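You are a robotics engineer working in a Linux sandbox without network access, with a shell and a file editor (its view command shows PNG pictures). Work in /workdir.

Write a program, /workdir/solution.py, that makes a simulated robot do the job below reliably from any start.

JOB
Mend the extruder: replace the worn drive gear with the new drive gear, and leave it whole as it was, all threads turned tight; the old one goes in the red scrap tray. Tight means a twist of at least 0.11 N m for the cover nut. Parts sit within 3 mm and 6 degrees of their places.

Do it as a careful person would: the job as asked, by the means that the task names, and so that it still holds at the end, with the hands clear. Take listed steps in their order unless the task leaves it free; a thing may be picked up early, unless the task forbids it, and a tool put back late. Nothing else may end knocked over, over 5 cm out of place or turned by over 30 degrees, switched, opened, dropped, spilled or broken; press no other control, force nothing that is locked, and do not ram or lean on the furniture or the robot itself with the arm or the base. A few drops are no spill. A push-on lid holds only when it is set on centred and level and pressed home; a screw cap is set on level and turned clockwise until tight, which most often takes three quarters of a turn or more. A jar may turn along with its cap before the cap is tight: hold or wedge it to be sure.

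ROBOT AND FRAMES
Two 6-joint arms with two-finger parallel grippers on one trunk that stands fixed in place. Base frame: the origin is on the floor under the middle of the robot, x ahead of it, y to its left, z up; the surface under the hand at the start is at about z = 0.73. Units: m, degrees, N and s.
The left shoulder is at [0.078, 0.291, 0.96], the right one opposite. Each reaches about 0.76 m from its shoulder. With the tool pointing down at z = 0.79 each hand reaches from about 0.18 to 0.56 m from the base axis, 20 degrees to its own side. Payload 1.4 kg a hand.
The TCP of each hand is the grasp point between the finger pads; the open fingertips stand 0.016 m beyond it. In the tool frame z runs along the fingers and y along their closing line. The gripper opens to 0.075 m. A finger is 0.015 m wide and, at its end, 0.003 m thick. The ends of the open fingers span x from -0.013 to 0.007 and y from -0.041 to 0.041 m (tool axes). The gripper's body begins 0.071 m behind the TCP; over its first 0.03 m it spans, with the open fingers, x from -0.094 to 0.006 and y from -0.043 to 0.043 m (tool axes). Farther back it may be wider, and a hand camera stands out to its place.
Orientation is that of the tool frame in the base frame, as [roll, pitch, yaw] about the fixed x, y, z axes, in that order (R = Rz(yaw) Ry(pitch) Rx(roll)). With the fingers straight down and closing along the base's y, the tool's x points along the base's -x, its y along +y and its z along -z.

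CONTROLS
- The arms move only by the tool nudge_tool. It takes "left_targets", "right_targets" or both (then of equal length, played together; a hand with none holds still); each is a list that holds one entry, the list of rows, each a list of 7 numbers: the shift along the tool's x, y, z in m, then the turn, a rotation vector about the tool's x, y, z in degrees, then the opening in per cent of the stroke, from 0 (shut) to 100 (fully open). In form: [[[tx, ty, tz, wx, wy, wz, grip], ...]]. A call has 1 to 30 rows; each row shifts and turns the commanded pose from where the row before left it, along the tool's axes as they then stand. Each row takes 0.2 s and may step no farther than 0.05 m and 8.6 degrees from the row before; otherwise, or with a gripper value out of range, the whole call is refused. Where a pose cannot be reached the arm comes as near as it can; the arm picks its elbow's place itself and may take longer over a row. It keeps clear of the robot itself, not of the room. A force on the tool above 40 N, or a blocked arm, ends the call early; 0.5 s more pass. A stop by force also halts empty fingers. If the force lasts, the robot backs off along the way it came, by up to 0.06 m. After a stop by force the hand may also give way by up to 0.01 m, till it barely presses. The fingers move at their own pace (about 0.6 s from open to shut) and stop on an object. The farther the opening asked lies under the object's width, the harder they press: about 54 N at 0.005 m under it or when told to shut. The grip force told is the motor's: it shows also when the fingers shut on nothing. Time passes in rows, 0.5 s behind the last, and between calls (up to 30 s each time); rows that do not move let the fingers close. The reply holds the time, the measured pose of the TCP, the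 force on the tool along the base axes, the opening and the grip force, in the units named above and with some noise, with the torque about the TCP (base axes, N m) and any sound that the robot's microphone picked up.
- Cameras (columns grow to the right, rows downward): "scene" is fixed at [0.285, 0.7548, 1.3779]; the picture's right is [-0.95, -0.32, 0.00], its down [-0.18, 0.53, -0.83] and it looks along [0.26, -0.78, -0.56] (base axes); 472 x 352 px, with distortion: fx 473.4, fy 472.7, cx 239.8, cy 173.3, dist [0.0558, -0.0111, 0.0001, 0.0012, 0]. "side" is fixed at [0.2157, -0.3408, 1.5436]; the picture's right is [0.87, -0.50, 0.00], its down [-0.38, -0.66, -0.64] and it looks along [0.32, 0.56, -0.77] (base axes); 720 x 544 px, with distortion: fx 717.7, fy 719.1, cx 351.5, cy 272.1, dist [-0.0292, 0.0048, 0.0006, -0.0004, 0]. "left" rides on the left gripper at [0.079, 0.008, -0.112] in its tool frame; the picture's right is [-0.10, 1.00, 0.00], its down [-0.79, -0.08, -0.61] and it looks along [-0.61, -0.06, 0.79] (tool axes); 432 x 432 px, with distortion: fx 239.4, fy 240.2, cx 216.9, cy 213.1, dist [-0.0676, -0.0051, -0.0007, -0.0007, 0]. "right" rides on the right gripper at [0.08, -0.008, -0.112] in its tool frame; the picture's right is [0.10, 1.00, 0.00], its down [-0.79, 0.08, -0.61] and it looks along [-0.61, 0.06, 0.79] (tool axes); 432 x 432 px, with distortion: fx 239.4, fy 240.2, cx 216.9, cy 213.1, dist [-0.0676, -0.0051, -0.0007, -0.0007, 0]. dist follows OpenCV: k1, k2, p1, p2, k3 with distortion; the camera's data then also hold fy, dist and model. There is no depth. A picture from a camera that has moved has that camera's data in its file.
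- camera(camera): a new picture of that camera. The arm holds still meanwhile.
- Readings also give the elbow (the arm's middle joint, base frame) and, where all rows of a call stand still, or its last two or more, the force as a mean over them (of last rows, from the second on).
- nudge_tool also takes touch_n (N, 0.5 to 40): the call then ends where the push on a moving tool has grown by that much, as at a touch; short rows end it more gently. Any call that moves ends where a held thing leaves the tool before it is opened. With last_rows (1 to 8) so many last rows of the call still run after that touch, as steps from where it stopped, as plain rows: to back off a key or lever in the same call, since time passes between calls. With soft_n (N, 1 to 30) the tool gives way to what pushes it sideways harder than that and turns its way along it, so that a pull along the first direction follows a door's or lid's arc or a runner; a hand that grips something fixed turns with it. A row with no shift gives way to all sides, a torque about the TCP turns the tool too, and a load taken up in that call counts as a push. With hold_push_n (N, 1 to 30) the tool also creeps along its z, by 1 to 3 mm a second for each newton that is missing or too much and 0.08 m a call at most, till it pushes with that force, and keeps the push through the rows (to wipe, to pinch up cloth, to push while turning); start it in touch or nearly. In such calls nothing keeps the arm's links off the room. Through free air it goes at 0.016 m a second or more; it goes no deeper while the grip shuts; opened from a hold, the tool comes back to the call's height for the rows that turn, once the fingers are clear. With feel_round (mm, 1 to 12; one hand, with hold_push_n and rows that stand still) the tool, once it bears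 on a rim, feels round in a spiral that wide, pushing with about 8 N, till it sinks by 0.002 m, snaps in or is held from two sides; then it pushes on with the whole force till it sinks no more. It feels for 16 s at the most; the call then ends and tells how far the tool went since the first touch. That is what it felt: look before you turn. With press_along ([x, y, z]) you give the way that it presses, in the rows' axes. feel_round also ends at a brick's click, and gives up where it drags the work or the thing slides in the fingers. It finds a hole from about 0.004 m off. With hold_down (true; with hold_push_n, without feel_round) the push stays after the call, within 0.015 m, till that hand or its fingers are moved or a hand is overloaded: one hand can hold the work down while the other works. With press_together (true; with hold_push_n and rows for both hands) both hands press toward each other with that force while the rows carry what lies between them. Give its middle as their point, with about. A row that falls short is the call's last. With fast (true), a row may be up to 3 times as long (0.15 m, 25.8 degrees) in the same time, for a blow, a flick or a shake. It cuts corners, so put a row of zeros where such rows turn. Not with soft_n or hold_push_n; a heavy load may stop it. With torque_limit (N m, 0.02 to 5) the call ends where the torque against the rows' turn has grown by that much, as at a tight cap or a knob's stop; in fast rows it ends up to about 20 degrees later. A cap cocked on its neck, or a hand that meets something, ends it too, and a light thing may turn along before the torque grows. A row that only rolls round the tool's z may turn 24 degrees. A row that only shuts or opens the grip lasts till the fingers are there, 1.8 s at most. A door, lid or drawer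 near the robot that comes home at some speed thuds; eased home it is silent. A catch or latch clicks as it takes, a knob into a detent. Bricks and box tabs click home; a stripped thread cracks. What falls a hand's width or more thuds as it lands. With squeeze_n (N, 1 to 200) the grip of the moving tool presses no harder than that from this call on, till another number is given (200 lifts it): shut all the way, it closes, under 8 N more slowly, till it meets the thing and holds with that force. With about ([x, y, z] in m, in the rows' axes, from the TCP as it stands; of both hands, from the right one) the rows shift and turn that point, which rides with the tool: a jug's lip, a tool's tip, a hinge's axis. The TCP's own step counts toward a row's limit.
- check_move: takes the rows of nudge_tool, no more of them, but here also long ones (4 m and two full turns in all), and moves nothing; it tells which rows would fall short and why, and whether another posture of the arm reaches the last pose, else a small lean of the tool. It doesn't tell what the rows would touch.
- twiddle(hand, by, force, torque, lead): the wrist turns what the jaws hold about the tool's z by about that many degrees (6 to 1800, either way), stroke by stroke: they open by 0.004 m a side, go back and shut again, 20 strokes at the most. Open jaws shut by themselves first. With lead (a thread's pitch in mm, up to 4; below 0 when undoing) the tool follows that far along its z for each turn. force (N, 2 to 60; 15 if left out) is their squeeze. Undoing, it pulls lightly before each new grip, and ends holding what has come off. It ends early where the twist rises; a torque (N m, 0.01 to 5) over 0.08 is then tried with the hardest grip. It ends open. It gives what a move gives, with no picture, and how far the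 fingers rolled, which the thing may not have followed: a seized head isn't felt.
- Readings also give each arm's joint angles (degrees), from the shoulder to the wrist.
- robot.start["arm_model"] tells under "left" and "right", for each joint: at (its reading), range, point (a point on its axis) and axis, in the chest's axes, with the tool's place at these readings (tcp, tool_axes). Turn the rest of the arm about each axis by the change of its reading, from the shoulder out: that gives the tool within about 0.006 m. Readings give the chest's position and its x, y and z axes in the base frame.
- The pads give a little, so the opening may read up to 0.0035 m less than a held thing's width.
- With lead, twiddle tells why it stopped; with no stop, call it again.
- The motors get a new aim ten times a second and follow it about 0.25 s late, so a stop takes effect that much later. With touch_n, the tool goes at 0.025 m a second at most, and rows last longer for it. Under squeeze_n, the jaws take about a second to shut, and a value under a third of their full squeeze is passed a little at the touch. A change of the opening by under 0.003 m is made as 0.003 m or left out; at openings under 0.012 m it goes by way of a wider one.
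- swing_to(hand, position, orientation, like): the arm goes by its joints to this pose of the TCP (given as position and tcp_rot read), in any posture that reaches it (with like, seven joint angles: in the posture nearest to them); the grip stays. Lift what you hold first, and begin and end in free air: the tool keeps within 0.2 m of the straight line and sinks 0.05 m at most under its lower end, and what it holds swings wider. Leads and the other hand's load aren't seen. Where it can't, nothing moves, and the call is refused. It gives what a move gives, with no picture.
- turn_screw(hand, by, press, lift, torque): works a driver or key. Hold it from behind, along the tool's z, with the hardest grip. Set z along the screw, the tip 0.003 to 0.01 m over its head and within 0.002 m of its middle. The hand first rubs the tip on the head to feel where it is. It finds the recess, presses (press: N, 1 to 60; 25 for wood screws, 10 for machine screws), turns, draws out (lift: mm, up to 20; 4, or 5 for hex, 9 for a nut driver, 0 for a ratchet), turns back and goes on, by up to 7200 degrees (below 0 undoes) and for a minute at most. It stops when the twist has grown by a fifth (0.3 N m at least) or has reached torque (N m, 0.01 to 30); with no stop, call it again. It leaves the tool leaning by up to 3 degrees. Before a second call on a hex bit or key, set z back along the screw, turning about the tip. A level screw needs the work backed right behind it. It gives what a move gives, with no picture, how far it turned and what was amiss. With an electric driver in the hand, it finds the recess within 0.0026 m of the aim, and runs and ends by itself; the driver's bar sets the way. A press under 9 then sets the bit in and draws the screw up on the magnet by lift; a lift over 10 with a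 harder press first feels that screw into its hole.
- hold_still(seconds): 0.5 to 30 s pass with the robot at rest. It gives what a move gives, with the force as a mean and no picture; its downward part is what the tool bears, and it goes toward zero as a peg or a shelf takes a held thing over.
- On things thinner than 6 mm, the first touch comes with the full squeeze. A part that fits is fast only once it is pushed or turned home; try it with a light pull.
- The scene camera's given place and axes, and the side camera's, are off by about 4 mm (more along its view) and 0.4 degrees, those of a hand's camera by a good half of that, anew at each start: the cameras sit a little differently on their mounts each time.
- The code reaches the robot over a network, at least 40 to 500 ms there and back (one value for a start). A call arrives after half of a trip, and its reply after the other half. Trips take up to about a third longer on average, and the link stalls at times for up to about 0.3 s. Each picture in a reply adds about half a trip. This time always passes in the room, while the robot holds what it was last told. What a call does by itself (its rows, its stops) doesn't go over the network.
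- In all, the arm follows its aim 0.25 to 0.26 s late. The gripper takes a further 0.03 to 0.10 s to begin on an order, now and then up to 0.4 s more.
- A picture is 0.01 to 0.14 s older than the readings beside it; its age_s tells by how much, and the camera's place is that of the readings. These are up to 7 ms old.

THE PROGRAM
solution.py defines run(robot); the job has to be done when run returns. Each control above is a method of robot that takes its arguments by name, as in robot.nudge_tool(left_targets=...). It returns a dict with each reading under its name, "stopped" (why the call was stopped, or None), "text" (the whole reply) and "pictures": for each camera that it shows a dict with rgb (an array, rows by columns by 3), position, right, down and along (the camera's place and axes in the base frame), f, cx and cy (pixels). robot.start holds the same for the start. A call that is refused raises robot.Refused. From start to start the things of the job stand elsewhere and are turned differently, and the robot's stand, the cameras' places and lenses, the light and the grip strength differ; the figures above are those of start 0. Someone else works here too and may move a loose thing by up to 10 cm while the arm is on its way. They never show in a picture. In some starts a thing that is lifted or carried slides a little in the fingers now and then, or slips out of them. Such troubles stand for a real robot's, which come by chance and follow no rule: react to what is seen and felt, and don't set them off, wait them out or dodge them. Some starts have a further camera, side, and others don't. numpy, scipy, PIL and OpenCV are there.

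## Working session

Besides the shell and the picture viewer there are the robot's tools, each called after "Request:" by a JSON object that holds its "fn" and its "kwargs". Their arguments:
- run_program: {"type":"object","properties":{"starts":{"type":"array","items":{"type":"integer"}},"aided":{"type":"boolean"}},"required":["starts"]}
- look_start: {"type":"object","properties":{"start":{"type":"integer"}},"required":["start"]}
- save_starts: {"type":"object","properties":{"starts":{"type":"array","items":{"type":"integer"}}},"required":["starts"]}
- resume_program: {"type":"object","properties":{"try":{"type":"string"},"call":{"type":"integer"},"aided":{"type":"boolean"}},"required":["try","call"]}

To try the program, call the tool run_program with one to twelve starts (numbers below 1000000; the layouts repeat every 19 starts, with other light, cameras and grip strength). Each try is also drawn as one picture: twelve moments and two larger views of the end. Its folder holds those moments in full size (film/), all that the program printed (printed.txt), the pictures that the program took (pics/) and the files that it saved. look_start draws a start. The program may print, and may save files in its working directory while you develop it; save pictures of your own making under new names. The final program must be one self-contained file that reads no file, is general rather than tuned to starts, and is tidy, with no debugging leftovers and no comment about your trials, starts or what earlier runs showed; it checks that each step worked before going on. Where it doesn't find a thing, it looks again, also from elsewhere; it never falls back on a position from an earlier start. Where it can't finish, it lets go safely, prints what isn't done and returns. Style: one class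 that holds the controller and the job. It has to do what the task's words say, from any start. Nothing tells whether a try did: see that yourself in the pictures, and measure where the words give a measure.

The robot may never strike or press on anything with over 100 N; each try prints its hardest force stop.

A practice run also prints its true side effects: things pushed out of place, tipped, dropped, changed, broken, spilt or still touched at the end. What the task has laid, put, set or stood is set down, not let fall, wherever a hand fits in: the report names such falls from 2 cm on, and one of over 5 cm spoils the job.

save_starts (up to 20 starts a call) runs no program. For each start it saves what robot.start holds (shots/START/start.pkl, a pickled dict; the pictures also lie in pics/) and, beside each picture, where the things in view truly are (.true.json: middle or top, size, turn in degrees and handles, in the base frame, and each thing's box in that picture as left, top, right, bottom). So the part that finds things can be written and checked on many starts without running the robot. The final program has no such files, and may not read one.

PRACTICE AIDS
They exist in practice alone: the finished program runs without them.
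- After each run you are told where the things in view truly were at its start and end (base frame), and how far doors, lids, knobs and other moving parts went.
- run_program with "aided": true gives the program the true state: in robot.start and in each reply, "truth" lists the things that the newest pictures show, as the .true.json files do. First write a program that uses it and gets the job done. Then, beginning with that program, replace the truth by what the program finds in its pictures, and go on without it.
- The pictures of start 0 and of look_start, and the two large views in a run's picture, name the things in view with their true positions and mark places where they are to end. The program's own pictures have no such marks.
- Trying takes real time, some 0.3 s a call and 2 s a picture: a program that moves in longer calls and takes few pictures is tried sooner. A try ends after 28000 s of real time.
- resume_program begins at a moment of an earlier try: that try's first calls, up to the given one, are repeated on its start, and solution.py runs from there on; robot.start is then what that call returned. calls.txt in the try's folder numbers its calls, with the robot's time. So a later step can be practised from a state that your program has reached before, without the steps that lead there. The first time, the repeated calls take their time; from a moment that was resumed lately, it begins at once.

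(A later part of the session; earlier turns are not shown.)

```bash
cd /workdir && sed -n 1,420p mender.py
```

```text
"""Replaces the extruder's worn drive gear, with the left arm and the camera on its hand.

Poses are 4 x 4 matrices, lengths millimetres. The extruder's own frame lies on the motor shaft, at the
cover's underside, with y along the cover. A part's own frame lies in the middle of its underside.
"""
from itertools import chain, product
from types import SimpleNamespace

import cv2
import numpy as np
from scipy.optimize import least_squares
from scipy.spatial import ConvexHull
from scipy.spatial.transform import Rotation


def frame(rotation=np.eye(3), place=(0, 0, 0)):
    pose = np.eye(4)
    pose[:3, :3], pose[:3, 3] = rotation, place
    return pose


def shift(x, y, z):
    return frame(place=(x, y, z))


def up(z):
    return shift(0, 0, z)


def turn(vector):
    return Rotation.from_rotvec(vector).as_matrix()


def unturn(rotation):
    return Rotation.from_matrix(rotation).as_rotvec()


def spin(degrees, axis=2):
    return frame(turn(np.eye(3)[axis] * np.radians(degrees)))


def inv(pose):
    return frame(pose[:3, :3].T, -pose[:3, :3].T @ pose[:3, 3])


def carry(pose, points):
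    return np.asarray(points) @ pose[:3, :3].T + pose[:3, 3]


def square(matrix):
    """The rotation nearest to a rounded one."""
    u, _, v = np.linalg.svd(matrix)
    return u @ v


def bump(pose, step):
    return pose @ frame(turn(step[3:]), step[:3])


def gap(a, b):
    """The shift and the rotation vector that lead from pose b to pose a."""
    return np.r_[a[:3, 3] - b[:3, 3], unturn(a[:3, :3] @ b[:3, :3].T)]


def bridge(pose, step):
    """The pose that lies such a gap away."""
    return frame(turn(step[3:]) @ pose[:3, :3], pose[:3, 3] + step[:3])


def yaw_of(pose):
    """The heading of a part, or of the hand: the y axis of either is level."""
    return np.degrees(np.arctan2(-pose[0, 1], pose[1, 1]))


def tilt_of(pose):
    return np.degrees(np.arccos(np.clip(pose[2, 2], -1, 1)))


def lean_of(pose):
    """How far the hand leans back."""
    ahead, _, height = (spin(-yaw_of(pose)) @ pose)[:3, 2]
    return np.degrees(np.arctan2(ahead, -height))


def level(pose):
    return frame(place=pose[:3, 3]) @ spin(yaw_of(pose))


def hand(yaw, lean):
    """The tool with its fingertips under a grasp point, leaning back. At 20 degrees the fingers' wedge points down."""
    back = 15.5 * np.sin(np.radians(lean)) - 2 * np.cos(np.radians(lean))
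    return spin(yaw) @ shift(-back, 0, 0) @ spin(-lean, 1) @ frame(np.diag([-1.0, 1, -1]))


def box(middle, size):
    return 'box', np.array(middle, float), np.array(size) / 2


def drum(x, y, foot, top, radius, kind='drum'):
    return kind, np.array([x, y, (foot + top) / 2]), np.array([radius, radius, (top - foot) / 2])


# The extruder and what it stands on.
BODY = [box((0, 0, -20), (46.8, 88.5, 6)), drum(0, 0, -17, 21, 2.5)] + [
    shape for y in (-35, 35) for shape in (drum(0, y, -17, 0, 6.95), drum(0, y, 0, 13.6, 2.5))]
FILAMENT_PATH = [drum(0, -16.5, -11, -5.1, 6.7)] + [
    shape for k in (-1, 1) for shape in (box((k * 19.9, -13.6, -10), (8, 10, 14)), box((k * 28.3, -13.6, -9), (8.8, 5.4, 5.4)))]
GEAR = [drum(0, 0, 0, 16, 7.5), drum(0, 0, 15.99, 16, 2.8), drum(0, 0, 0, 0.01, 2.8)]
WORN_BAND = [drum(0, 0, 5.5, 10.6, 7.5)]
COVER = [box((0, 0, 4), (44, 90, 8))] + [drum(0, y, 7.99, 8, radius) for y, radius in ((-35, 3.2), (0, 3.75), (35, 3.2))]
NUT = [drum(0, 0, 3.3, 14, 11.5, 'ribbed'), drum(0, 0, 0, 3.3, 7.2)]
WHEEL = [drum(0, 0, 0, 13, 15.2, 'ribbed')]
MOTOR = box((0, 0, -42), (60, 60, 38))
BULK = box((0, 0, -17), (68, 92, 88))
BOARD = box((10, 0, -65.5), (240, 560, 9))
BOARD_Z, TABLE_Z, TRAVEL_Z = -61, -70, 72
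TABLE_IN_BASE = 730
THREAD_LENGTH, THREAD_TURN, TIGHT = 4.5, 2170, 0.3

# Hue from and to, saturation from and to.
COLOURS = {'blue': (200, 245, 0.4, 1), 'orange': (14, 42, 0.56, 1), 'brass': (33, 62, 0.56, 1), 'red': (-14, 11, 0.5, 1),
           'steel': (0, 360, 0, 0.3), 'dull steel': (0, 360, 0, 0.5)}

# The arm and its hand.
JOINTS = [0, 1, 3, 4, 5, 6]
DITHER = np.radians([0.42, 1.0, -1.0, 0.85, 0.5, 0.7])
STIFFNESS = np.array([75, 75, 75, 14, 10, 10]) * 1e3
FINGER_EDGES = [[(7, 2.44, 15), (7, 7.42, -12.84), (7, 22.94, -50)],
                [(-4.45, 0.09, 14), (-16.72, 0.05, 0), (-40.6, 1.76, -26)],
                [(7, 1, 13.9), (7, 2.2, 13.9)]]
FINGER_SECTIONS = [[(7, 0, 15), (7, 2.6, 15), (-3, 0, 16), (-3, 2.6, 16)],
                   [(7, 0, -13), (7, 7.5, -13), (-29, 0, -13), (-29, 7.5, -13)],
                   [(7, 0, -62), (7, 27, -56), (-75, 0, -62), (-75, 24, -62)]]
PALM = box((-44, 0, -110), (102, 130, 102))
CAMERA = box((80, 8, -118), (44, 44, 44))


class ExtruderRepair:
    """Moves the soft arm by what the hand camera sees. A lost part raises LookupError, a dead end RuntimeError."""

    def __init__(self, robot):
        self.robot = robot
        self.last = start = robot.start
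        chest = frame(square(np.array(start['chest axes']).T), np.array(start['chest position']) * 1e3)
        model = start['arm_model']['left']
        axes = np.array(model['axis'])[JOINTS] @ chest[:3, :3].T
        self.arm = SimpleNamespace(
            zero=np.radians(model['at'])[JOINTS], limits=np.radians(model['range'])[JOINTS].T,
            points=carry(chest, np.array(model['point'])[JOINTS] * 1e3), axes=axes / np.linalg.norm(axes, axis=1)[:, None],
            tool=chest @ frame(square(np.array(model['tool_axes']).T), np.array(model['tcp']) * 1e3))
        self.aim = {side: self.read(side) for side in ('left', 'right')}
        self.opening = 75.0
        self.offsets = np.zeros(6)  # true joint angles less the read ones
        self.fingers = np.eye(4)  # the true TCP in the frame of the modelled one
        self.rest = np.zeros(6)  # the gap that these two left at the last look
        self.doubt = 0.5  # how far the next resting pose may correct the aim, which a stop leaves unsure
        self.given_mount = inv(self.read()) @ self.camera_pose(start['pictures']['left'])
        self.mount = self.find_mount(start['pictures']['left'])
        self.fixed_cameras = [name for name in ('scene', 'side') if name in start['pictures']]
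        self.extruder = self.tray = self.holding = None
        self.path_shapes = []
        self.lean = 20  # of the hand at work

        def part(name, shapes, width, colour, hold, seat, pin, yaws=(), place='seat'):
            """hold: the TCP over its underside. pin: the top of its pin. yaws: the hand's at its seat.

            place is one of seat, hand, loose, tray and lost; rise is its height over the seat while on its pin.
            """
            return SimpleNamespace(name=name, shapes=shapes, width=width, colour=colour, hold=hold, seat=seat, yaws=yaws,
                                   entry=pin - seat[2, 3], place=place, rise=0.0, pose=None, held=None, trust=0,
                                   grounded=False, sized=False, doubted=False, misses=[], spot=None, quality=0)

        self.wheel = part('feed wheel', WHEEL, 30, 'blue', 19.5, up(12), 21.5, (-55, 55, -125, 125))
        self.nuts = [part(f'cover nut {k + 1}', NUT, 23, 'steel', 20, shift(0, y, 8), 14.5) for k, y in enumerate((35, -35))]
        self.cover = part('cover', COVER, 44, 'orange', 17.8, up(0), 21.5, (-90, 90))
        self.worn = part('worn gear', GEAR + WORN_BAND, 15, 'dull steel', 25.5, up(-17), 21.5, (-90, 90))
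        self.gear = part('new gear', GEAR, 15, 'brass', 25.5, up(-17), 21.5, (-90, 90), 'lost')
        self.knobs = [*self.nuts, self.wheel]
        self.parts = [self.gear, self.worn, self.cover, *self.knobs]
        self.steps = ([('survey', None)] + [('take_off', p) for p in (self.wheel, *self.nuts, self.cover)]
                      + [('scrap', self.worn)] + [('put_on', p) for p in (self.gear, self.cover, *self.nuts, self.wheel)])

    # ------------------------------------------------------------------ kinematics

    def read(self, side='left'):
        rotation = Rotation.from_euler('xyz', self.last[side + '_tcp_rot'], degrees=True).as_matrix()
        return frame(rotation, np.array(self.last[side + '_position']) * 1e3)

    def forward(self, angles):
        """The tool's pose and Jacobian."""
        pose, points, axes = np.eye(4), [], []
        for point, axis, rotation in zip(self.arm.points, self.arm.axes, turn(self.arm.axes * (angles - self.arm.zero)[:, None])):
            points.append(carry(pose, point))
            axes.append(pose[:3, :3] @ axis)
            pose = pose @ frame(rotation, point - rotation @ point)
        pose = pose @ self.arm.tool
        return pose, np.vstack([np.cross(axes, pose[:3, 3] - points).T, np.transpose(axes)])

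    def fk(self, angles):
        return self.forward(angles)[0]

    def ik(self, pose):
        way = pose[:2, 3] - self.arm.points[0, :2]
        angles = np.radians([-self.heading(way), 40, 70, 50, 90, 0])
        scale = np.array([1e-3] * 3 + [1] * 3)
        for _ in range(40):
            now, jacobian = self.forward(angles)
            error, jacobian = gap(pose, now) * scale, jacobian * scale[:, None]
            if np.abs(error).max() < 1e-6:
                break
            step = np.linalg.solve(jacobian.T @ jacobian + 1e-5 * np.eye(6), jacobian.T @ error)
            angles = angles + step * min(1, 0.4 / np.abs(step).max())
        return angles

    @staticmethod
    def heading(way):
        return np.degrees(np.arctan2(way[1], way[0]))

    def reaches(self, pose, spare=22):
        """Whether the arm gets there, with the elbow bent by spare degrees at least."""
        pose = pose @ inv(self.fingers)
        angles = self.ik(pose)
        low, high = self.arm.limits + self.offsets + np.radians([[4], [-4]])
        return (np.abs(gap(pose, self.fk(angles))).max() < 0.01 and angles[2] > np.radians(spare)
                and (angles > low).all() and (angles < high).all())

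    def tool(self, angles=None):
        """Where the tool truly is, now or at these read joint angles."""
        angles = self.ik(self.read()) if angles is None else angles
        return bridge(self.fk(angles + self.offsets) @ self.fingers, self.rest)

    # ------------------------------------------------------------------ moving

    def order(self, pose, push=0.0, dither=0.0):
        """The command that brings the tool to pose and has it push straight down there with so many newtons."""
        angles = self.ik(bridge(pose, -self.rest) @ inv(self.fingers))
        yielding = -push * self.forward(angles)[1][2] / STIFFNESS
        low, high = self.arm.limits + np.radians([[2], [-2]])
        return self.fk(np.clip(angles - self.offsets + yielding + DITHER * dither, low, high))

    def send(self, commands, side='left', **options):
        """Plays commanded poses, a row each; a number is a row that sets the opening. False where it was stopped."""
        for first in range(0, len(commands), 30):
            rows, aim = [], self.aim[side]
            for command in commands[first:first + 30]:
                if np.isscalar(command):
                    self.opening, command = float(np.clip(command, 0, 75)), aim
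                step = inv(aim) @ command
                slide, twist = step[:3, 3].round(1), np.degrees(unturn(step[:3, :3])).round(2)
                aim = aim @ frame(turn(np.radians(twist)), slide)
                rows.append([*map(float, (slide / 1e3).round(4)), *map(float, twist), self.opening / 0.75])
            fast = any(np.linalg.norm(row[:3]) > 0.0499 or np.linalg.norm(row[3:6]) > 8.55 for row in rows)
            self.last = self.robot.nudge_tool(**{side + '_targets': [rows]}, **options, **({'fast': True} if fast else {}))
            stopped = self.last['stopped'] or 'out of reach' in self.last['text']
            self.aim[side], self.doubt = (self.read(side), 1.0) if stopped else (aim, self.doubt)
            if self.holding and ('left the tool' in self.last['text'] or not self.grips(self.holding)):
                self.lose(self.holding, self.tool() @ self.holding.held)
            if stopped:
                return False
        return True

    def lose(self, part, pose):
        part.place, part.pose, part.grounded, self.holding = 'lost', pose, False, None
        raise LookupError(f'the {part.name} is not where it should be')

    def grips(self, part):
        return -4 < self.last['left_width'] * 1e3 - part.width < 2

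    def line(self, a, b, step=25.0):
        """Poses from a to b, step apart."""
        way = gap(b, a)
        count = int(np.ceil(max(np.linalg.norm(way[:3]) / step, np.degrees(np.linalg.norm(way[3:])) / 7.5, 1)))
        return [bridge(a, way * t) for t in np.linspace(0, 1, count + 1)[1:]]

    def shaken(self, pose, push=0.0, rows=10, size=1.0):
        """A fading dither about the pose, which leaves no joint stuck to one side."""
        return [self.order(pose, push, size * (1 - k / rows) * (-1) ** k) for k in range(rows + 1)]

    def settle(self, pose, before=()):
        """Goes to a pose in free air. False where it was stopped."""
        commands = list(before) or self.line(self.aim['left'], self.order(pose), 12)
        if not self.send(commands + self.shaken(pose)):
            return False
        miss = np.clip(gap(self.read(), self.aim['left']), -15 * self.doubt, 15 * self.doubt)
        self.aim['left'] = bridge(self.aim['left'], self.doubt * miss)
        self.doubt = max(0.15, self.doubt / (1 + self.doubt))
        return True

    def glide(self, pose, step=2.0, push=0.0):
        """Creeps along a straight line, under dither so that the tool gives way to what guides it."""
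        path = self.line(self.tool(), pose, step)
        commands = [self.order(p, push * (k + 1) / len(path), 0.7 * (-1) ** (len(path) - k)) for k, p in enumerate(path)]
        self.send(commands + self.shaken(pose, push, 6, 0.7))

    def raised(self, pose):
        """The pose over this one that is clear of all things."""
        height = TRAVEL_Z + (TABLE_IN_BASE - TABLE_Z if self.extruder is None else self.extruder[2, 3])
        return up(max(height - pose[2, 3], 0)) @ pose

    def route(self, pose, opening):
        """The commands that rise over everything, cross, and come down on pose."""
        start = self.tool()
        if np.hypot(*gap(pose, start)[:2]) < 12 and np.linalg.norm(gap(pose, start)[3:]) < 0.15:
            a, b = (up(max(start[2, 3], pose[2, 3]) - p[2, 3]) @ p for p in (start, pose))
        else:
            self.rest = np.zeros(6)
            start = self.tool()
            a, b = self.raised(start), self.raised(pose)
        first, final = self.ik(a), self.ik(b)
        count = int(np.ceil(max(np.linalg.norm(gap(a, b)[:3]) / 35, np.degrees(np.abs(final - first)).max() / 12, 1)))
        across = [frame(self.fk(first + (final - first) * t)[:3, :3], a[:3, 3] + (b - a)[:3, 3] * t)
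                  for t in np.linspace(0, 1, count + 1)[1:]]
        commands = self.line(self.aim['left'], self.order(start), 30)[:-1]
        commands += [self.order(p) for p in self.line(start, a, 18) + [a] + across + [b]]
        commands += [] if opening is None else [opening]
        return commands + [self.order(p) for p in self.line(b, pose, 15)]

    def travel(self, pose, opening=None, exactly=True):
        for _ in range(3):
            commands = self.route(pose, opening)
            if self.settle(pose, commands) if exactly else self.send(commands):
                return
        raise RuntimeError('the arm does not get through')

    def park_right_arm(self):
        rest = shift(270, -360, 960) @ hand(0, 0)
        self.send(self.line(self.aim['right'], rest, 40), 'right')

    # ------------------------------------------------------------------ outlines in pictures

    @staticmethod
    def camera_pose(picture):
        return frame(square(np.array([picture['right'], picture['down'], picture['along']]).T), np.array(picture['position']) * 1e3)

    @staticmethod
    def project(picture, points):
        k1, k2, p1, p2, k3 = picture.get('dist', np.zeros(5))
        depth = np.maximum(points[..., 2], 0.1)
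        x, y = points[..., 0] / depth, points[..., 1] / depth
        r = np.minimum(x * x + y * y, 2.5)
        d = 1 + r * (k1 + r * (k2 + r * k3))
        return np.stack([picture['f'] * (x * d + 2 * p1 * x * y + p2 * (r + 2 * x * x)) + picture['cx'],
                         picture.get('fy', picture['f']) * (y * d + p1 * (r + 2 * y * y) + 2 * p2 * x * y) + picture['cy']], -1)

    @staticmethod
    def rays(picture, pixels):
        lens = np.array([[picture['f'], 0, picture['cx']], [0, picture.get('fy', picture['f']), picture['cy']], [0, 0, 1]])
        flat = cv2.undistortPoints(np.asarray(pixels, float).reshape(-1, 1, 2), lens, np.array(picture.get('dist', np.zeros(5)), float))
        return np.c_[flat.reshape(-1, 2), np.ones(len(flat))]

    def on_plane(self, picture, pixels, height):
        """Where the pixels' rays meet a level plane."""
        eye = picture['eye']
        rays = self.rays(picture, pixels) @ eye[:3, :3].T
        return eye[:3, 3] + rays * ((height - eye[2, 3]) / np.minimum(rays[:, 2], -0.05))[:, None]

    @staticmethod
    def outline(shape, eye, step):
        """Points on the edges that a shape shows to the eye, and the edges' directions there."""
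        kind, middle, half = shape
        if kind == 'edge':
            way = half - middle
            count = max(3, int(np.linalg.norm(way) / step))
            return middle + way * np.linspace(0.08, 0.92, count)[:, None], np.tile(way / np.linalg.norm(way), (count, 1))
        eye, points, ways = eye - middle, [], []

        def straight(base, axis, trim):
            along = np.linspace(-1, 1, max(2, int(2 * half[axis] / step))) * max(half[axis] - trim, half[axis] * 0.3)
            points.append(base + np.outer(along, np.eye(3)[axis]))
            ways.append(np.tile(np.eye(3)[axis], (len(along), 1)))

        if kind == 'box':
            for a in range(3):
                for signs in ((1, 1), (1, -1), (-1, 1), (-1, -1)):
                    corner = np.insert(np.array(signs, float), a, 0)
                    if (eye * corner > half).any():
                        straight(corner * half, a, 1.8)
        else:
            count = 72 if kind == 'ribbed' else max(12, int(2 * np.pi * half[0] / step))
            angle = (np.arange(count) + 0.5) * 2 * np.pi / count
            out = np.c_[np.cos(angle), np.sin(angle), 0 * angle]
            depth = 0.052 * half[0] * (kind == 'ribbed')
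            radius = half[0] - depth * (1.45 - np.cos(12 * angle))
            along = np.cross([0, 0, 1], out) * radius[:, None] - out * (8 * depth * np.sin(12 * angle))[:, None]
            for k in (-1, 1):
                seen = (out @ eye > half[0] + 0.3 * np.hypot(*eye[:2]) * (depth > 0)) | (eye[2] * k > half[2])
                points.append((out * radius[:, None] + [0, 0, k * half[2]])[seen])
                ways.append((along / np.linalg.norm(along, axis=1)[:, None])[seen])
                side = np.arctan2(eye[1], eye[0]) + k * np.arccos(min(1, half[0] / np.hypot(*eye[:2])))
                out_side = np.array([np.cos(side), np.sin(side), 0])
                straight(out_side * (out @ out_side * radius).max() if depth else out_side * half[0], 2, 1)
        return np.vstack(points) + middle, np.vstack(ways)

    @staticmethod
    def hides(shape, eye, points, grow):
        """Which points lie behind a shape, seen from the eye."""
        kind, middle, half = shape
        if kind == 'edge':
            return np.zeros(len(points), bool)
        ways = np.where(np.abs(points - eye) < 1e-9, 1e-9, points - eye)
        if kind == 'hull':
            slope = ways @ middle.T
            cross = (grow - middle @ eye - half) / np.where(np.abs(slope) < 1e-9, 1e-9, slope)
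            enter, leave = np.where(slope < 0, cross, -9).max(1), np.where(slope >= 0, cross, 9).min(1)
        else:
            eye, half = eye - middle, half + grow
            near, far = np.sort([(-half - eye) / ways, (half - eye) / ways], axis=0)
            enter, leave = near.max(1), far.min(1)
            if kind != 'box':
                a, b = (ways[:, :2] ** 2).sum(1), ways[:, :2] @ eye[:2]
                root = b * b - a * (eye[:2] @ eye[:2] - half[0] ** 2)
                enter = np.maximum((-b - np.sqrt(np.abs(root))) / a, near[:, 2])
                leave = np.where(root > 0, np.minimum((-b + np.sqrt(np.abs(root))) / a, far[:, 2]), -1)
        return (enter < leave) & (leave > 0) & (enter < 0.999 - 2.5 * grow / np.linalg.norm(ways, axis=1))

    @staticmethod
    def finger_corners(width):
        return [(np.array(a + b) + [0, width / 2, 0]) * [1, k, 1] for k in (-1, 1) for a, b in zip(FINGER_SECTIONS, FINGER_SECTIONS[1:])]

    def hidden(self, things, points, grow=1.0):
```

```bash
cd /workdir && sed -n 420,800p mender.py
```

```text
    def hidden(self, things, points, grow=1.0):
        """Which points lie behind any of the things: pairs of a pose and shapes, all in the camera's frame."""
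        behind = np.zeros(len(points), bool)
        for pose, shapes in things:
            for shape in shapes:
                behind |= self.hides(shape, inv(pose)[:3, 3], carry(inv(pose), points), grow)
        return behind

    def visible_edges(self, pose, shapes, things, step):
        eye = inv(pose)[:3, 3]
        outlines = [self.outline(shape, eye, step) for shape in shapes]
        points, ways = (np.vstack(x) for x in zip(*outlines))
        owner = np.repeat(np.arange(len(shapes)), [len(o[0]) for o in outlines])
        seen = ~self.hidden(things, carry(pose, points))
        for k, shape in enumerate(shapes):
            seen &= ~(self.hides(shape, eye, points, 0.5) & (owner != k))
        return points[seen], ways[seen]

    def edges_in_picture(self, picture, pose, points, ways):
        """The points' pixels, the unit normals of their edges, and which of them lie in the picture."""
        points = carry(pose, points)
        pixels = self.project(picture, points)
        along = self.project(picture, points + ways @ pose[:3, :3].T * 0.1) - pixels
        normals = along[:, ::-1] * [1, -1] / (np.linalg.norm(along, axis=1)[:, None] + 1e-12)
        inside = (pixels > 3).all(1) & (pixels < np.array(picture['rgb'].shape[1::-1]) - 4).all(1)
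        return pixels, normals, inside & (points[:, 2] > 20) & ((points[:, :2] ** 2).sum(1) < 2.4 * points[:, 2] ** 2)

    @staticmethod
    def nearest_edges(picture, pixels, normals, reach):
        """The picture's edge across each pixel and its weight. Its exact place is found in linear light."""
        steps = np.arange(-reach - 1.5, reach + 1.51, 0.5)
        image, profiles = picture['rgb'].astype(np.float32), []
        for aside in (-1, 0, 1):
            grid = (pixels[:, None] + normals[:, None] * steps[:, None] + normals[:, None, ::-1] * [-aside, aside]).astype(np.float32)
            profiles.append(cv2.remap(image, grid[..., 0], grid[..., 1], cv2.INTER_CUBIC, borderMode=cv2.BORDER_REPLICATE))
        profile, askew = np.mean(profiles, 0), np.linalg.norm(profiles[2] - profiles[0], axis=2)[:, 2:-2]
        steps, rows = steps[2:-2], np.arange(len(pixels))
        slope = np.linalg.norm(profile[:, 4:] - profile[:, :-4], axis=2)
        peak = (slope[:, 1:-1] >= slope[:, :-2]) & (slope[:, 1:-1] > slope[:, 2:])
        score = peak * np.minimum(slope[:, 1:-1], 60) * np.exp(-(steps[1:-1] / reach) ** 2)
        best = score.argmax(1) + 1
        weight = np.minimum(slope[rows, best], 60) / 60 * (peak.any(1) & (slope[rows, best] > np.maximum(10, 1.1 * askew[rows, best])))
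        slope = np.linalg.norm(profile[:, 4:] ** 2 - profile[:, :-4] ** 2, axis=2)
        best = np.clip(best + np.argmax([slope[rows, best + k] for k in (-1, 0, 1)], 0) - 1, 1, len(steps) - 2)
        a, b, c = (slope[rows, best + k] for k in (-1, 0, 1))
        across = steps[best] + np.clip(0.25 * (a - c) / np.minimum(a - 2 * b + c, -1e-6), -0.4, 0.4)
        return pixels + normals * across[:, None], weight

    def slide_to_match(self, picture, pose, shapes, things, reach):
        """Shifts a pose across the view by up to reach pixels, to where its outline meets most edges."""
        if 'edges' not in picture:
            image = cv2.GaussianBlur(picture['rgb'].astype(np.float32), (0, 0), 0.8)
            dx, dy = cv2.Sobel(image, cv2.CV_32F, 1, 0) / 4, cv2.Sobel(image, cv2.CV_32F, 0, 1) / 4
            slopes = [np.linalg.norm(dx * np.cos(a) + dy * np.sin(a), axis=2) for a in np.arange(8) * np.pi / 8]
            picture['edges'] = [cv2.GaussianBlur(np.clip(slopes[k] - slopes[k - 4], 0, 40), (0, 0), 1.0) for k in range(8)]
        points, ways = self.visible_edges(pose, shapes, things, 2)
        pixels, normals, inside = self.edges_in_picture(picture, pose, points, ways)
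        if not inside.any():
            return pose
        maps = [np.pad(edges, reach, constant_values=8) for edges in picture['edges']]
        kinds = np.round(np.arctan2(normals[inside, 1], normals[inside, 0]) * 8 / np.pi).astype(int) % 8
        score = sum(maps[k][y:y + 2 * reach + 1, x:x + 2 * reach + 1] for (x, y), k in zip(pixels[inside].round().astype(int), kinds))
        best = np.array(np.unravel_index(score.argmax(), score.shape))[::-1] - reach
        middle = carry(pose, points[inside]).mean(0)
        ray = self.rays(picture, self.project(picture, middle) + best)[0]
        return frame(place=ray * np.linalg.norm(middle) / np.linalg.norm(ray) - middle) @ pose

    def fit(self, picture, pose, shapes, things, freedom, expected=None, reaches=(4, 3, 2, 2, 2), step=1.5):
        """Fits a pose in the camera's frame to the picture's edges. Returns it, and the share of its outline that fits.

        freedom is how far it is likely to lie from the expected pose: mm along its axes, then degrees about them.
        """
        expected = pose if expected is None else expected
        offset = inv(expected) @ pose
        state = np.r_[offset[:3, 3], unturn(offset[:3, :3])]
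        stiffness = 1 / np.r_[freedom[:3], np.radians(freedom[3:])] ** 2
        for reach in reaches:
            points, ways = self.visible_edges(pose, shapes, things, step)
            if len(points) < 6:
                return pose, 0.0
            pixels, normals, inside = self.edges_in_picture(picture, pose, points, ways)
            found, weight = self.nearest_edges(picture, pixels, normals, reach)
            weight, scale = weight * inside, max(0.5, reach * 0.3)

            def misses(x):
                return ((self.project(picture, carry(bump(expected, x), points)) - found) * normals).sum(1)

            for _ in range(3):
                miss = misses(state)
                jacobian = np.array([misses(state + d) - miss for d in np.eye(6) * 1e-5]).T * 1e5
                robust = weight / (1 + (miss / scale) ** 2) ** 2 / scale ** 2
                state = state - np.linalg.solve(jacobian.T @ (jacobian * robust[:, None]) + np.diag(stiffness),
                                                jacobian.T @ (robust * miss) + stiffness * state)
            pose = bump(expected, state)
        return pose, ((np.abs(misses(state)) < 0.8) & (weight > 0)).sum() / max(inside.sum(), 20)

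    def fit_part(self, picture, pose, part, things, freedom, expected=None):
        """Like fit, from several starts, since one rib or edge is easily taken for the next."""
        expected, kind = pose if expected is None else expected, part.shapes[0][0]
        others = {'ribbed': [spin(phase) for phase in (7.5, 15, -7.5)], 'box': [shift(0, y, 0) for y in (-7, -3, 3, 7)]}
        fits = (self.fit(picture, pose @ other, part.shapes, things, freedom, expected, (3, 2, 2, 2), 1.0)
                for other in [np.eye(4)] + others.get(kind, []))
        return max(fits, key=lambda result: result[1])

    def find_mount(self, picture):
        """Where the camera truly sits on the hand, from the outline of the fingers."""
        width = self.last['left_width'] * 1e3
        lines = [(np.array(corners) + [0, width / 2, 0]) * [1, k, 1] for k in (-1, 1) for corners in FINGER_EDGES]
        shapes = [('edge', a, b) for corners in lines for a, b in zip(corners, corners[1:])]
        starts = [self.slide_to_match(picture, up(z) @ inv(self.given_mount), shapes, [], 12) for z in (-4, 0, 4)]
        fits = [self.fit(picture, pose, shapes, [], (10, 10, 10, 0.12, 0.12, 0.12), None, (5, 3, 2, 2), 2) for pose in starts]
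        return inv(max(fits, key=lambda result: result[1])[0])

    def own_shapes(self):
        """The hand, and what it holds, as things in its camera's way."""
        hulls = [ConvexHull(corners).equations for corners in self.finger_corners(self.last['left_width'] * 1e3)]
        load = [(inv(self.mount) @ self.holding.held, self.holding.shapes[:1])] if self.holding else []
        return [(inv(self.mount), [('hull', h[:, :3], h[:, 3]) for h in hulls] + [PALM])], load

    def snap(self, picture=None):
        """A picture of the hand camera, with its true pose (eye) and what of the hand and its load is in the way."""
        picture = picture or self.robot.camera(camera='left')['pictures']['left']
        picture['joints'] = self.ik(self.camera_pose(picture) @ inv(self.given_mount))
        picture['eye'] = self.tool(picture['joints']) @ self.mount
        if self.holding:
            self.follow_load(picture, self.holding)
        picture['hand'], picture['load'] = self.own_shapes()
        return picture

    def snap_fixed(self, name, picture=None):
        picture = picture or self.robot.camera(camera=name)['pictures'][name]
        picture.update(eye=self.camera_pose(picture), hand=[], load=[])
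        return picture

    def shows(self, picture, points):
        """Which points of the room a picture shows."""
        seen, things = carry(inv(picture['eye']), points), picture['hand'] + picture['load']
        things += [] if self.extruder is None else [(inv(picture['eye']) @ self.extruder, [BULK])]
        pixels = self.project(picture, seen)
        inside = (seen[:, 2] > 20) & (pixels > 3).all(1) & (pixels < np.array(picture['rgb'].shape[1::-1]) - 4).all(1)
        return inside & ~self.hidden(things, seen, 3)

    def overviews(self, point, radius):
        """Pictures of the table round a point: from the hand, each of what is yet unseen, then from the fixed cameras."""
        if not self.holding and self.opening < 75:
            self.travel(self.raised(self.tool()), 75, False)
        grid = np.array([(x, y, 0) for x in np.linspace(-2, 2, 17) for y in np.linspace(-2, 2, 17)])
        ground, wanted = (*point[:2], TABLE_IN_BASE + 20) + grid * radius, 1 / (1 + np.linalg.norm(grid, axis=1) ** 6)
        centre = shift(*point[:2], TABLE_IN_BASE + 170) @ spin(self.heading(point[:2] - self.arm.points[0, :2]))
        picture, views = dict(self.robot.start['pictures']['left']), []
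        picture['hand'], picture['load'] = self.own_shapes()
        for ahead, aside, yaw, lean in product((-240, -160, -80, 0, 60), (-140, -70, 0, 70, 140), (-50, 0, 50), (0, 15, 30)):
            pose = centre @ shift(ahead, aside, 0) @ hand(yaw, lean)
            if pose[0, 3] > 200 and self.reaches(pose, 30):
                picture['eye'] = pose @ self.mount
                rays = picture['eye'][:3, 3] - ground
                views.append((pose, self.shows(picture, ground) * rays[:, 2] / np.linalg.norm(rays, axis=1) ** 1.5))
        for _ in range(min(4, len(views))):
            pose, shown = views.pop(np.argmax([shown @ wanted for _, shown in views]))
            wanted = np.where(shown > 0, 0.1, 1) * wanted
            self.travel(pose, None if self.holding else 75, False)
            yield self.snap()
        for name in self.fixed_cameras:
            yield self.snap_fixed(name)

    def follow_load(self, picture, part):
        """Refines where the part sits in the fingers. Along the view one picture tells little, so that is averaged."""
        old, fingers = inv(self.mount) @ part.held, self.own_shapes()[0]
        play = (2, 2, 1) if part is self.cover else (0.1, 0.1, 20)
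        new, part.quality = self.fit_part(picture, old, part, fingers, (3, 3, 3, *play))
        if part.quality < 0.62:
            moved = self.slide_to_match(picture, old, part.shapes, fingers, 16)
            moved, quality = self.fit_part(picture, moved, part, fingers, (6, 6, 6, 6, 6, play[2]), old)
            if quality > part.quality + 0.1:
                new, part.quality = moved, quality
        if part.quality < 0.4:
            return
        before, after = carry(old, part.shapes[0][1]), carry(new, part.shapes[0][1])
        ray = before / np.linalg.norm(before)
        along = ray * (ray @ (after - before))
        part.trust = 1 if np.linalg.norm(after - before - along) > 0.8 else part.trust + 1
        part.held = self.mount @ frame(place=-along * (1 - 1 / part.trust)) @ new

    def rescale(self, part, farther):
        """Learns how large the held part looks, given that it is so much farther from the camera than it seemed."""
        middle = part.shapes[0][1]
        ray = carry(part.held, middle) - self.mount[:3, 3]
        share = np.clip(farther, -4, 4) / np.linalg.norm(ray)
        part.shapes = [(kind, at + (at - middle) * share, half * (1 + share)) for kind, at, half in part.shapes]
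        part.held = frame(place=ray * share) @ part.held

    # ------------------------------------------------------------------ finding things

    @staticmethod
    def colour_mask(picture, colour):
        if colour not in picture:
            image = cv2.GaussianBlur(picture['rgb'].astype(np.float32) / 255, (0, 0), 0.6)
            hue, saturation, value = cv2.split(cv2.cvtColor(image, cv2.COLOR_RGB2HSV))
            low, high, least, most = COLOURS[colour]
            picture[colour] = ((hue - low) % 360 < high - low) & (saturation >= least) & (saturation <= most) & (value > 0.12)
        return picture[colour]

    def blobs(self, picture, colour, height):
        """Patches of a colour, laid on a level plane: their middle, their area as seen face on, and their pixels."""
        count, labels, stats, middles = cv2.connectedComponentsWithStats(self.colour_mask(picture, colour).astype(np.uint8))
        for k in range(1, count):
            if stats[k, 4] >= 4:
                middle = self.on_plane(picture, middles[k], height)[0]
                depth = carry(inv(picture['eye']), middle)
                area = stats[k, 4] * (depth[2] / picture['f']) ** 2 * depth[2] / np.linalg.norm(depth)
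                yield middle, area, np.argwhere(labels == k)[:, ::-1]

    def in_reach(self, point):
        return np.hypot(*(point[:2] - self.arm.points[0, :2])) < 720 and 150 < point[0] < 650 and point[1] < 550

    def spot_extruder(self, picture):
        """Guesses of the extruder's pose, best first: a blue wheel in the middle of an orange bar."""
        height = TABLE_IN_BASE - TABLE_Z
        orange = self.colour_mask(picture, 'orange').astype(np.float32)
        grid = np.array([(x, y, 5) for x in range(-40, 41, 4) for y in range(-60, 61, 4)], float)
        bar, beside = (np.abs(grid[:, :2]) < (22, 45)).all(1), (np.abs(grid[:, :2]) > (26, 50)).any(1)
        guesses = []
        for middle, area, _ in self.blobs(picture, 'blue', height + 19):
            if 350 < area < 1500 and self.in_reach(middle):
                poses = [shift(*middle[:2], height) @ spin(yaw) for yaw in range(-90, 90, 3)]
                pixels = self.project(picture, np.array([carry(inv(picture['eye']) @ pose, grid) for pose in poses])).astype(np.float32)
                seen = cv2.remap(orange, pixels[..., 0], pixels[..., 1], cv2.INTER_LINEAR)
                scores = seen[:, bar].mean(1) - seen[:, beside].mean(1)
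                guesses.append((scores.max(), poses[scores.argmax()]))
        return [pose for score, pose in sorted(guesses, key=lambda guess: -guess[0]) if score > 0.1]

    def seated(self, pose, parts):
        """Those of the parts that sit on the extruder, as things in the way."""
        return [(pose @ part.seat @ up(part.rise), part.shapes[:1]) for part in parts if part.place == 'seat']

    def measure_extruder(self, picture, reach, freedom, depths=(0,)):
        """The extruder's pose in the camera's frame and the fit's quality. The cover has play, so the body counts."""
        expected = inv(picture['eye']) @ self.extruder
        things, body, covered = picture['hand'] + picture['load'], BODY + self.path_shapes, self.cover.place == 'seat'
        gears = [drum(0, 0, -17, -1, 7.4) for part in (self.gear, self.worn) if part.place == 'seat']
        shapes, on_top = (COVER[:1] + BODY[:1], self.knobs) if covered else (body + gears, [])
        starts = [frame(place=expected[:3, 3] * depth / np.linalg.norm(expected[:3, 3])) @ expected for depth in depths]
        starts = [expected] + [self.slide_to_match(picture, pose, shapes, things + self.seated(pose, on_top), reach) for pose in starts]
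        fits = (self.fit(picture, pose, shapes, things + self.seated(pose, on_top), freedom, expected) for pose in starts)
        pose, quality = max(fits, key=lambda result: result[1])
        if covered and self.path_shapes:
            things += self.seated(pose, self.parts)
            pose = self.fit(picture, pose, body, things, (0.8, 0.8, 0.03, 0.03, 0.03, 0.8), None, (3, 2.5, 2, 2), 1)[0]
        return pose, quality

    def sight(self, tilt):
        """Takes a picture, and corrects the tool's pose by where it shows the extruder, if it does: returns both."""
        self.rest = self.rest * [1, 1, 1, 0, 0, 1]
        picture, fits, depths = self.snap(), [], (-8, -4, 0, 4, 8)
        for enough, *search in ((0.47, 12, (2, 2, 1.5, tilt, tilt, 1)), (0.45, 12, (3, 3, 3, tilt + 0.3, tilt + 0.3, 1), depths),
                                (0.4, 30, (10, 10, 10, 2, 2, 4), depths)):
            fits.append(self.measure_extruder(picture, *search))
            pose, quality = max(fits, key=lambda result: result[1])
            if quality > enough:
                picture['eye'] = self.extruder @ inv(pose)
                self.rest = np.zeros(6)
                self.rest = gap(picture['eye'] @ inv(self.mount), self.tool(picture['joints']))
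                return picture, True
        return picture, False

    def look(self):
        """Corrects the tool's pose in free air."""
        if not self.sight(0.2)[1]:
            self.find_extruder()
            raise LookupError('the extruder was out of sight')

    def find_extruder(self):
        """Looks for the extruder again, from farther off."""
        for picture in self.overviews(self.extruder[:3, 3] - (70, 0, 0), 90):
            pose, quality = self.measure_extruder(picture, 100, (20, 20, 5, 1, 1, 8))
            if quality > 0.45:
                place = level(picture['eye'] @ pose)
                if np.hypot(*gap(place, self.extruder)[:2]) > 10:
                    self.extruder = up(self.extruder[2, 3] - place[2, 3]) @ place
                return
        raise RuntimeError('the extruder is not to be found')

    def align(self, target, tolerance):
        """Goes to target(), and looks and corrects till the tool is there."""
        for _ in range(3):
            self.settle(target())
            self.look()
            error = gap(self.tool(), target())
            if np.hypot(*error[:2]) < tolerance and abs(error[2]) < 2.5:
                return

    def over_extruder(self, point, margin=0):
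        return (np.abs(carry(inv(self.extruder), point)[:2]) < np.array([24, 45]) + margin).all()

    def over_tray(self, point):
        return self.tray is not None and (np.abs(carry(inv(self.tray.pose), point)[:2]) < self.tray.half).all()

    def floor_at(self, point):
        """The height of the board, or of the table beside it."""
        on_board = (np.abs(carry(inv(self.extruder), point) - BOARD[1]) < BOARD[2])[:2].all()
        return self.extruder[2, 3] + (BOARD_Z if on_board else TABLE_Z)

    def under(self, point):
        """Where a part would come to rest below a point."""
        if self.over_extruder(point):
            return np.r_[point[:2], self.extruder[2, 3] + (8 if self.cover.place == 'seat' else -17)]
        return np.r_[point[:2], self.floor_at(point) + 4 * self.over_tray(point)]

    def standing(self, but=None):
        """All that is known to stand on the table: pairs of a pose and shapes."""
        things = [(self.extruder, BODY + self.path_shapes + [MOTOR])] + self.seated(self.extruder, self.parts)
        things += [(self.tray.pose, self.tray.walls)] if self.tray else []
        return things + [(part.pose, part.shapes[:1]) for part in self.parts if part.place == 'loose' and part is not but]

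    def spot_tray(self, picture):
        """The tray as the picture shows it, or None."""
        floor = self.extruder[2, 3] + BOARD_Z
        patches = sorted((patch for patch in self.blobs(picture, 'red', floor + 11) if patch[1] > 200 and self.in_reach(patch[0])),
                         key=lambda patch: -patch[1])
        if not patches:
            return None
        pixels = np.vstack([pixels for middle, _, pixels in patches if np.linalg.norm(middle - patches[0][0]) < 90])
        hull = cv2.convexHull(pixels.astype(np.float32))
        rim, foot = (self.on_plane(picture, hull, floor + z)[:, :2].astype(np.float32) for z in (22, 0))
        area, outline = cv2.intersectConvexConvex(cv2.convexHull(rim), cv2.convexHull(foot))
        if not 4500 < area < 11000:
            return None
        middle, (length, width), yaw = cv2.minAreaRect(outline)
        walls = [wall for k in (-1, 1) for wall in (box((k * (length / 2 - 3), 0, 11), (6, width, 22)),
                                                   box((0, k * (width / 2 - 3), 11), (length, 6, 22)))]
        tray = SimpleNamespace(pose=shift(*middle, floor) @ spin(yaw), half=np.array([length, width]) / 2, walls=walls)
        rim = np.array([(*(tray.half + 5) * side, 22) for side in product(np.linspace(-1, 1, 5), repeat=2)])
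        tray.whole = bool(picture['hand']) and self.shows(picture, carry(tray.pose, rim)).all()
        return tray

    def find_tray(self, pictures=()):
        """Updates the tray's place, from a view of the whole of it if one can be had. Returns the picture."""
        for _ in range(3):
            views = self.overviews(self.tray.pose[:3, 3], 90) if self.tray else chain(pictures, self.overviews(self.extruder[:3, 3], 250))
            tray, picture = next(((tray, picture) for picture in views for tray in [self.spot_tray(picture)] if tray), (None, None))
            if tray is None:
                raise RuntimeError('the scrap tray is not to be found')
            self.tray = tray
            if tray.whole:
                break
        return picture

    def sees_scrap(self, picture):
        """Whether something dark, as large as a gear, lies amid the tray's red."""
        grid = np.array([(x, y, 14) for x in np.arange(-60, 61, 1.5) for y in np.arange(-60, 61, 1.5)])
        points = carry(inv(picture['eye']) @ self.tray.pose, grid)
        pixels = self.project(picture, points).astype(np.float32)
        dark = (~self.colour_mask(picture, 'red') & (picture['rgb'].max(2) < 150)).astype(np.float32)
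        seen = cv2.remap(dark, pixels[None, :, 0], pixels[None, :, 1], cv2.INTER_NEAREST)[0] > 0
        inside = (np.abs(grid[:, :2]) < self.tray.half - 7).all(1) & ~self.hidden(picture['hand'], points, 2)
        return (seen & inside).sum() * 1.5 ** 2 > 70

    def spot_coloured(self, picture, part):
        """Points where patches of the part's colour lie about, the likeliest first."""
        size, places = np.prod(2 * part.shapes[0][2][1:]) * (1.5 if part is not self.cover else 4), []
        for middle, area, pixels in self.blobs(picture, part.colour, self.extruder[2, 3] + BOARD_Z + 5):
            if 0.15 * size < area < 2.5 * size and self.in_reach(middle):
                top = self.on_plane(picture, pixels.mean(0), self.under(self.extruder[:3, 3])[2] + 7)[0]
                behind = self.hidden([(inv(picture['eye']) @ self.extruder, [BULK])], carry(inv(picture['eye']), middle)[None], 4)[0]
                place = top if self.over_extruder(top) else self.on_plane(picture, pixels.mean(0), self.floor_at(middle) + 7)[0]
                places.append((abs(np.log(area / size)) + 2 * behind, self.under(place)))
        return [point for _, point in sorted(places, key=lambda place: place[0])]

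    def stances(self, part, step):
        """The ways in which a round part may rest on the ground: upright, and on its side at headings a step apart."""
        _, middle, half = part.shapes[0]
        return [np.eye(4)] + [up(half[0]) @ spin(yaw) @ spin(90, 1) @ up(-middle[2]) for yaw in range(0, 180, step)]

    def spot_steel(self, picture, part):
        """The same for a part that has no colour of its own: its outline is tried all over the table."""
        others = [pose[:3, 3] for pose, shapes in self.standing(part) if len(shapes) == 1]
        matches, places = [], []
        for point in (self.under(np.array([x, y, 0.0])) for x in range(165, 650, 30) for y in range(-285, 550, 30)):
            seen = carry(inv(picture['eye']), point)
            if self.in_reach(point) and seen[2] < picture['f'] * 1.8 and (np.abs(seen[:2]) < 0.85 * seen[2]).all():
                reach = int(18 * picture['f'] / seen[2])
```

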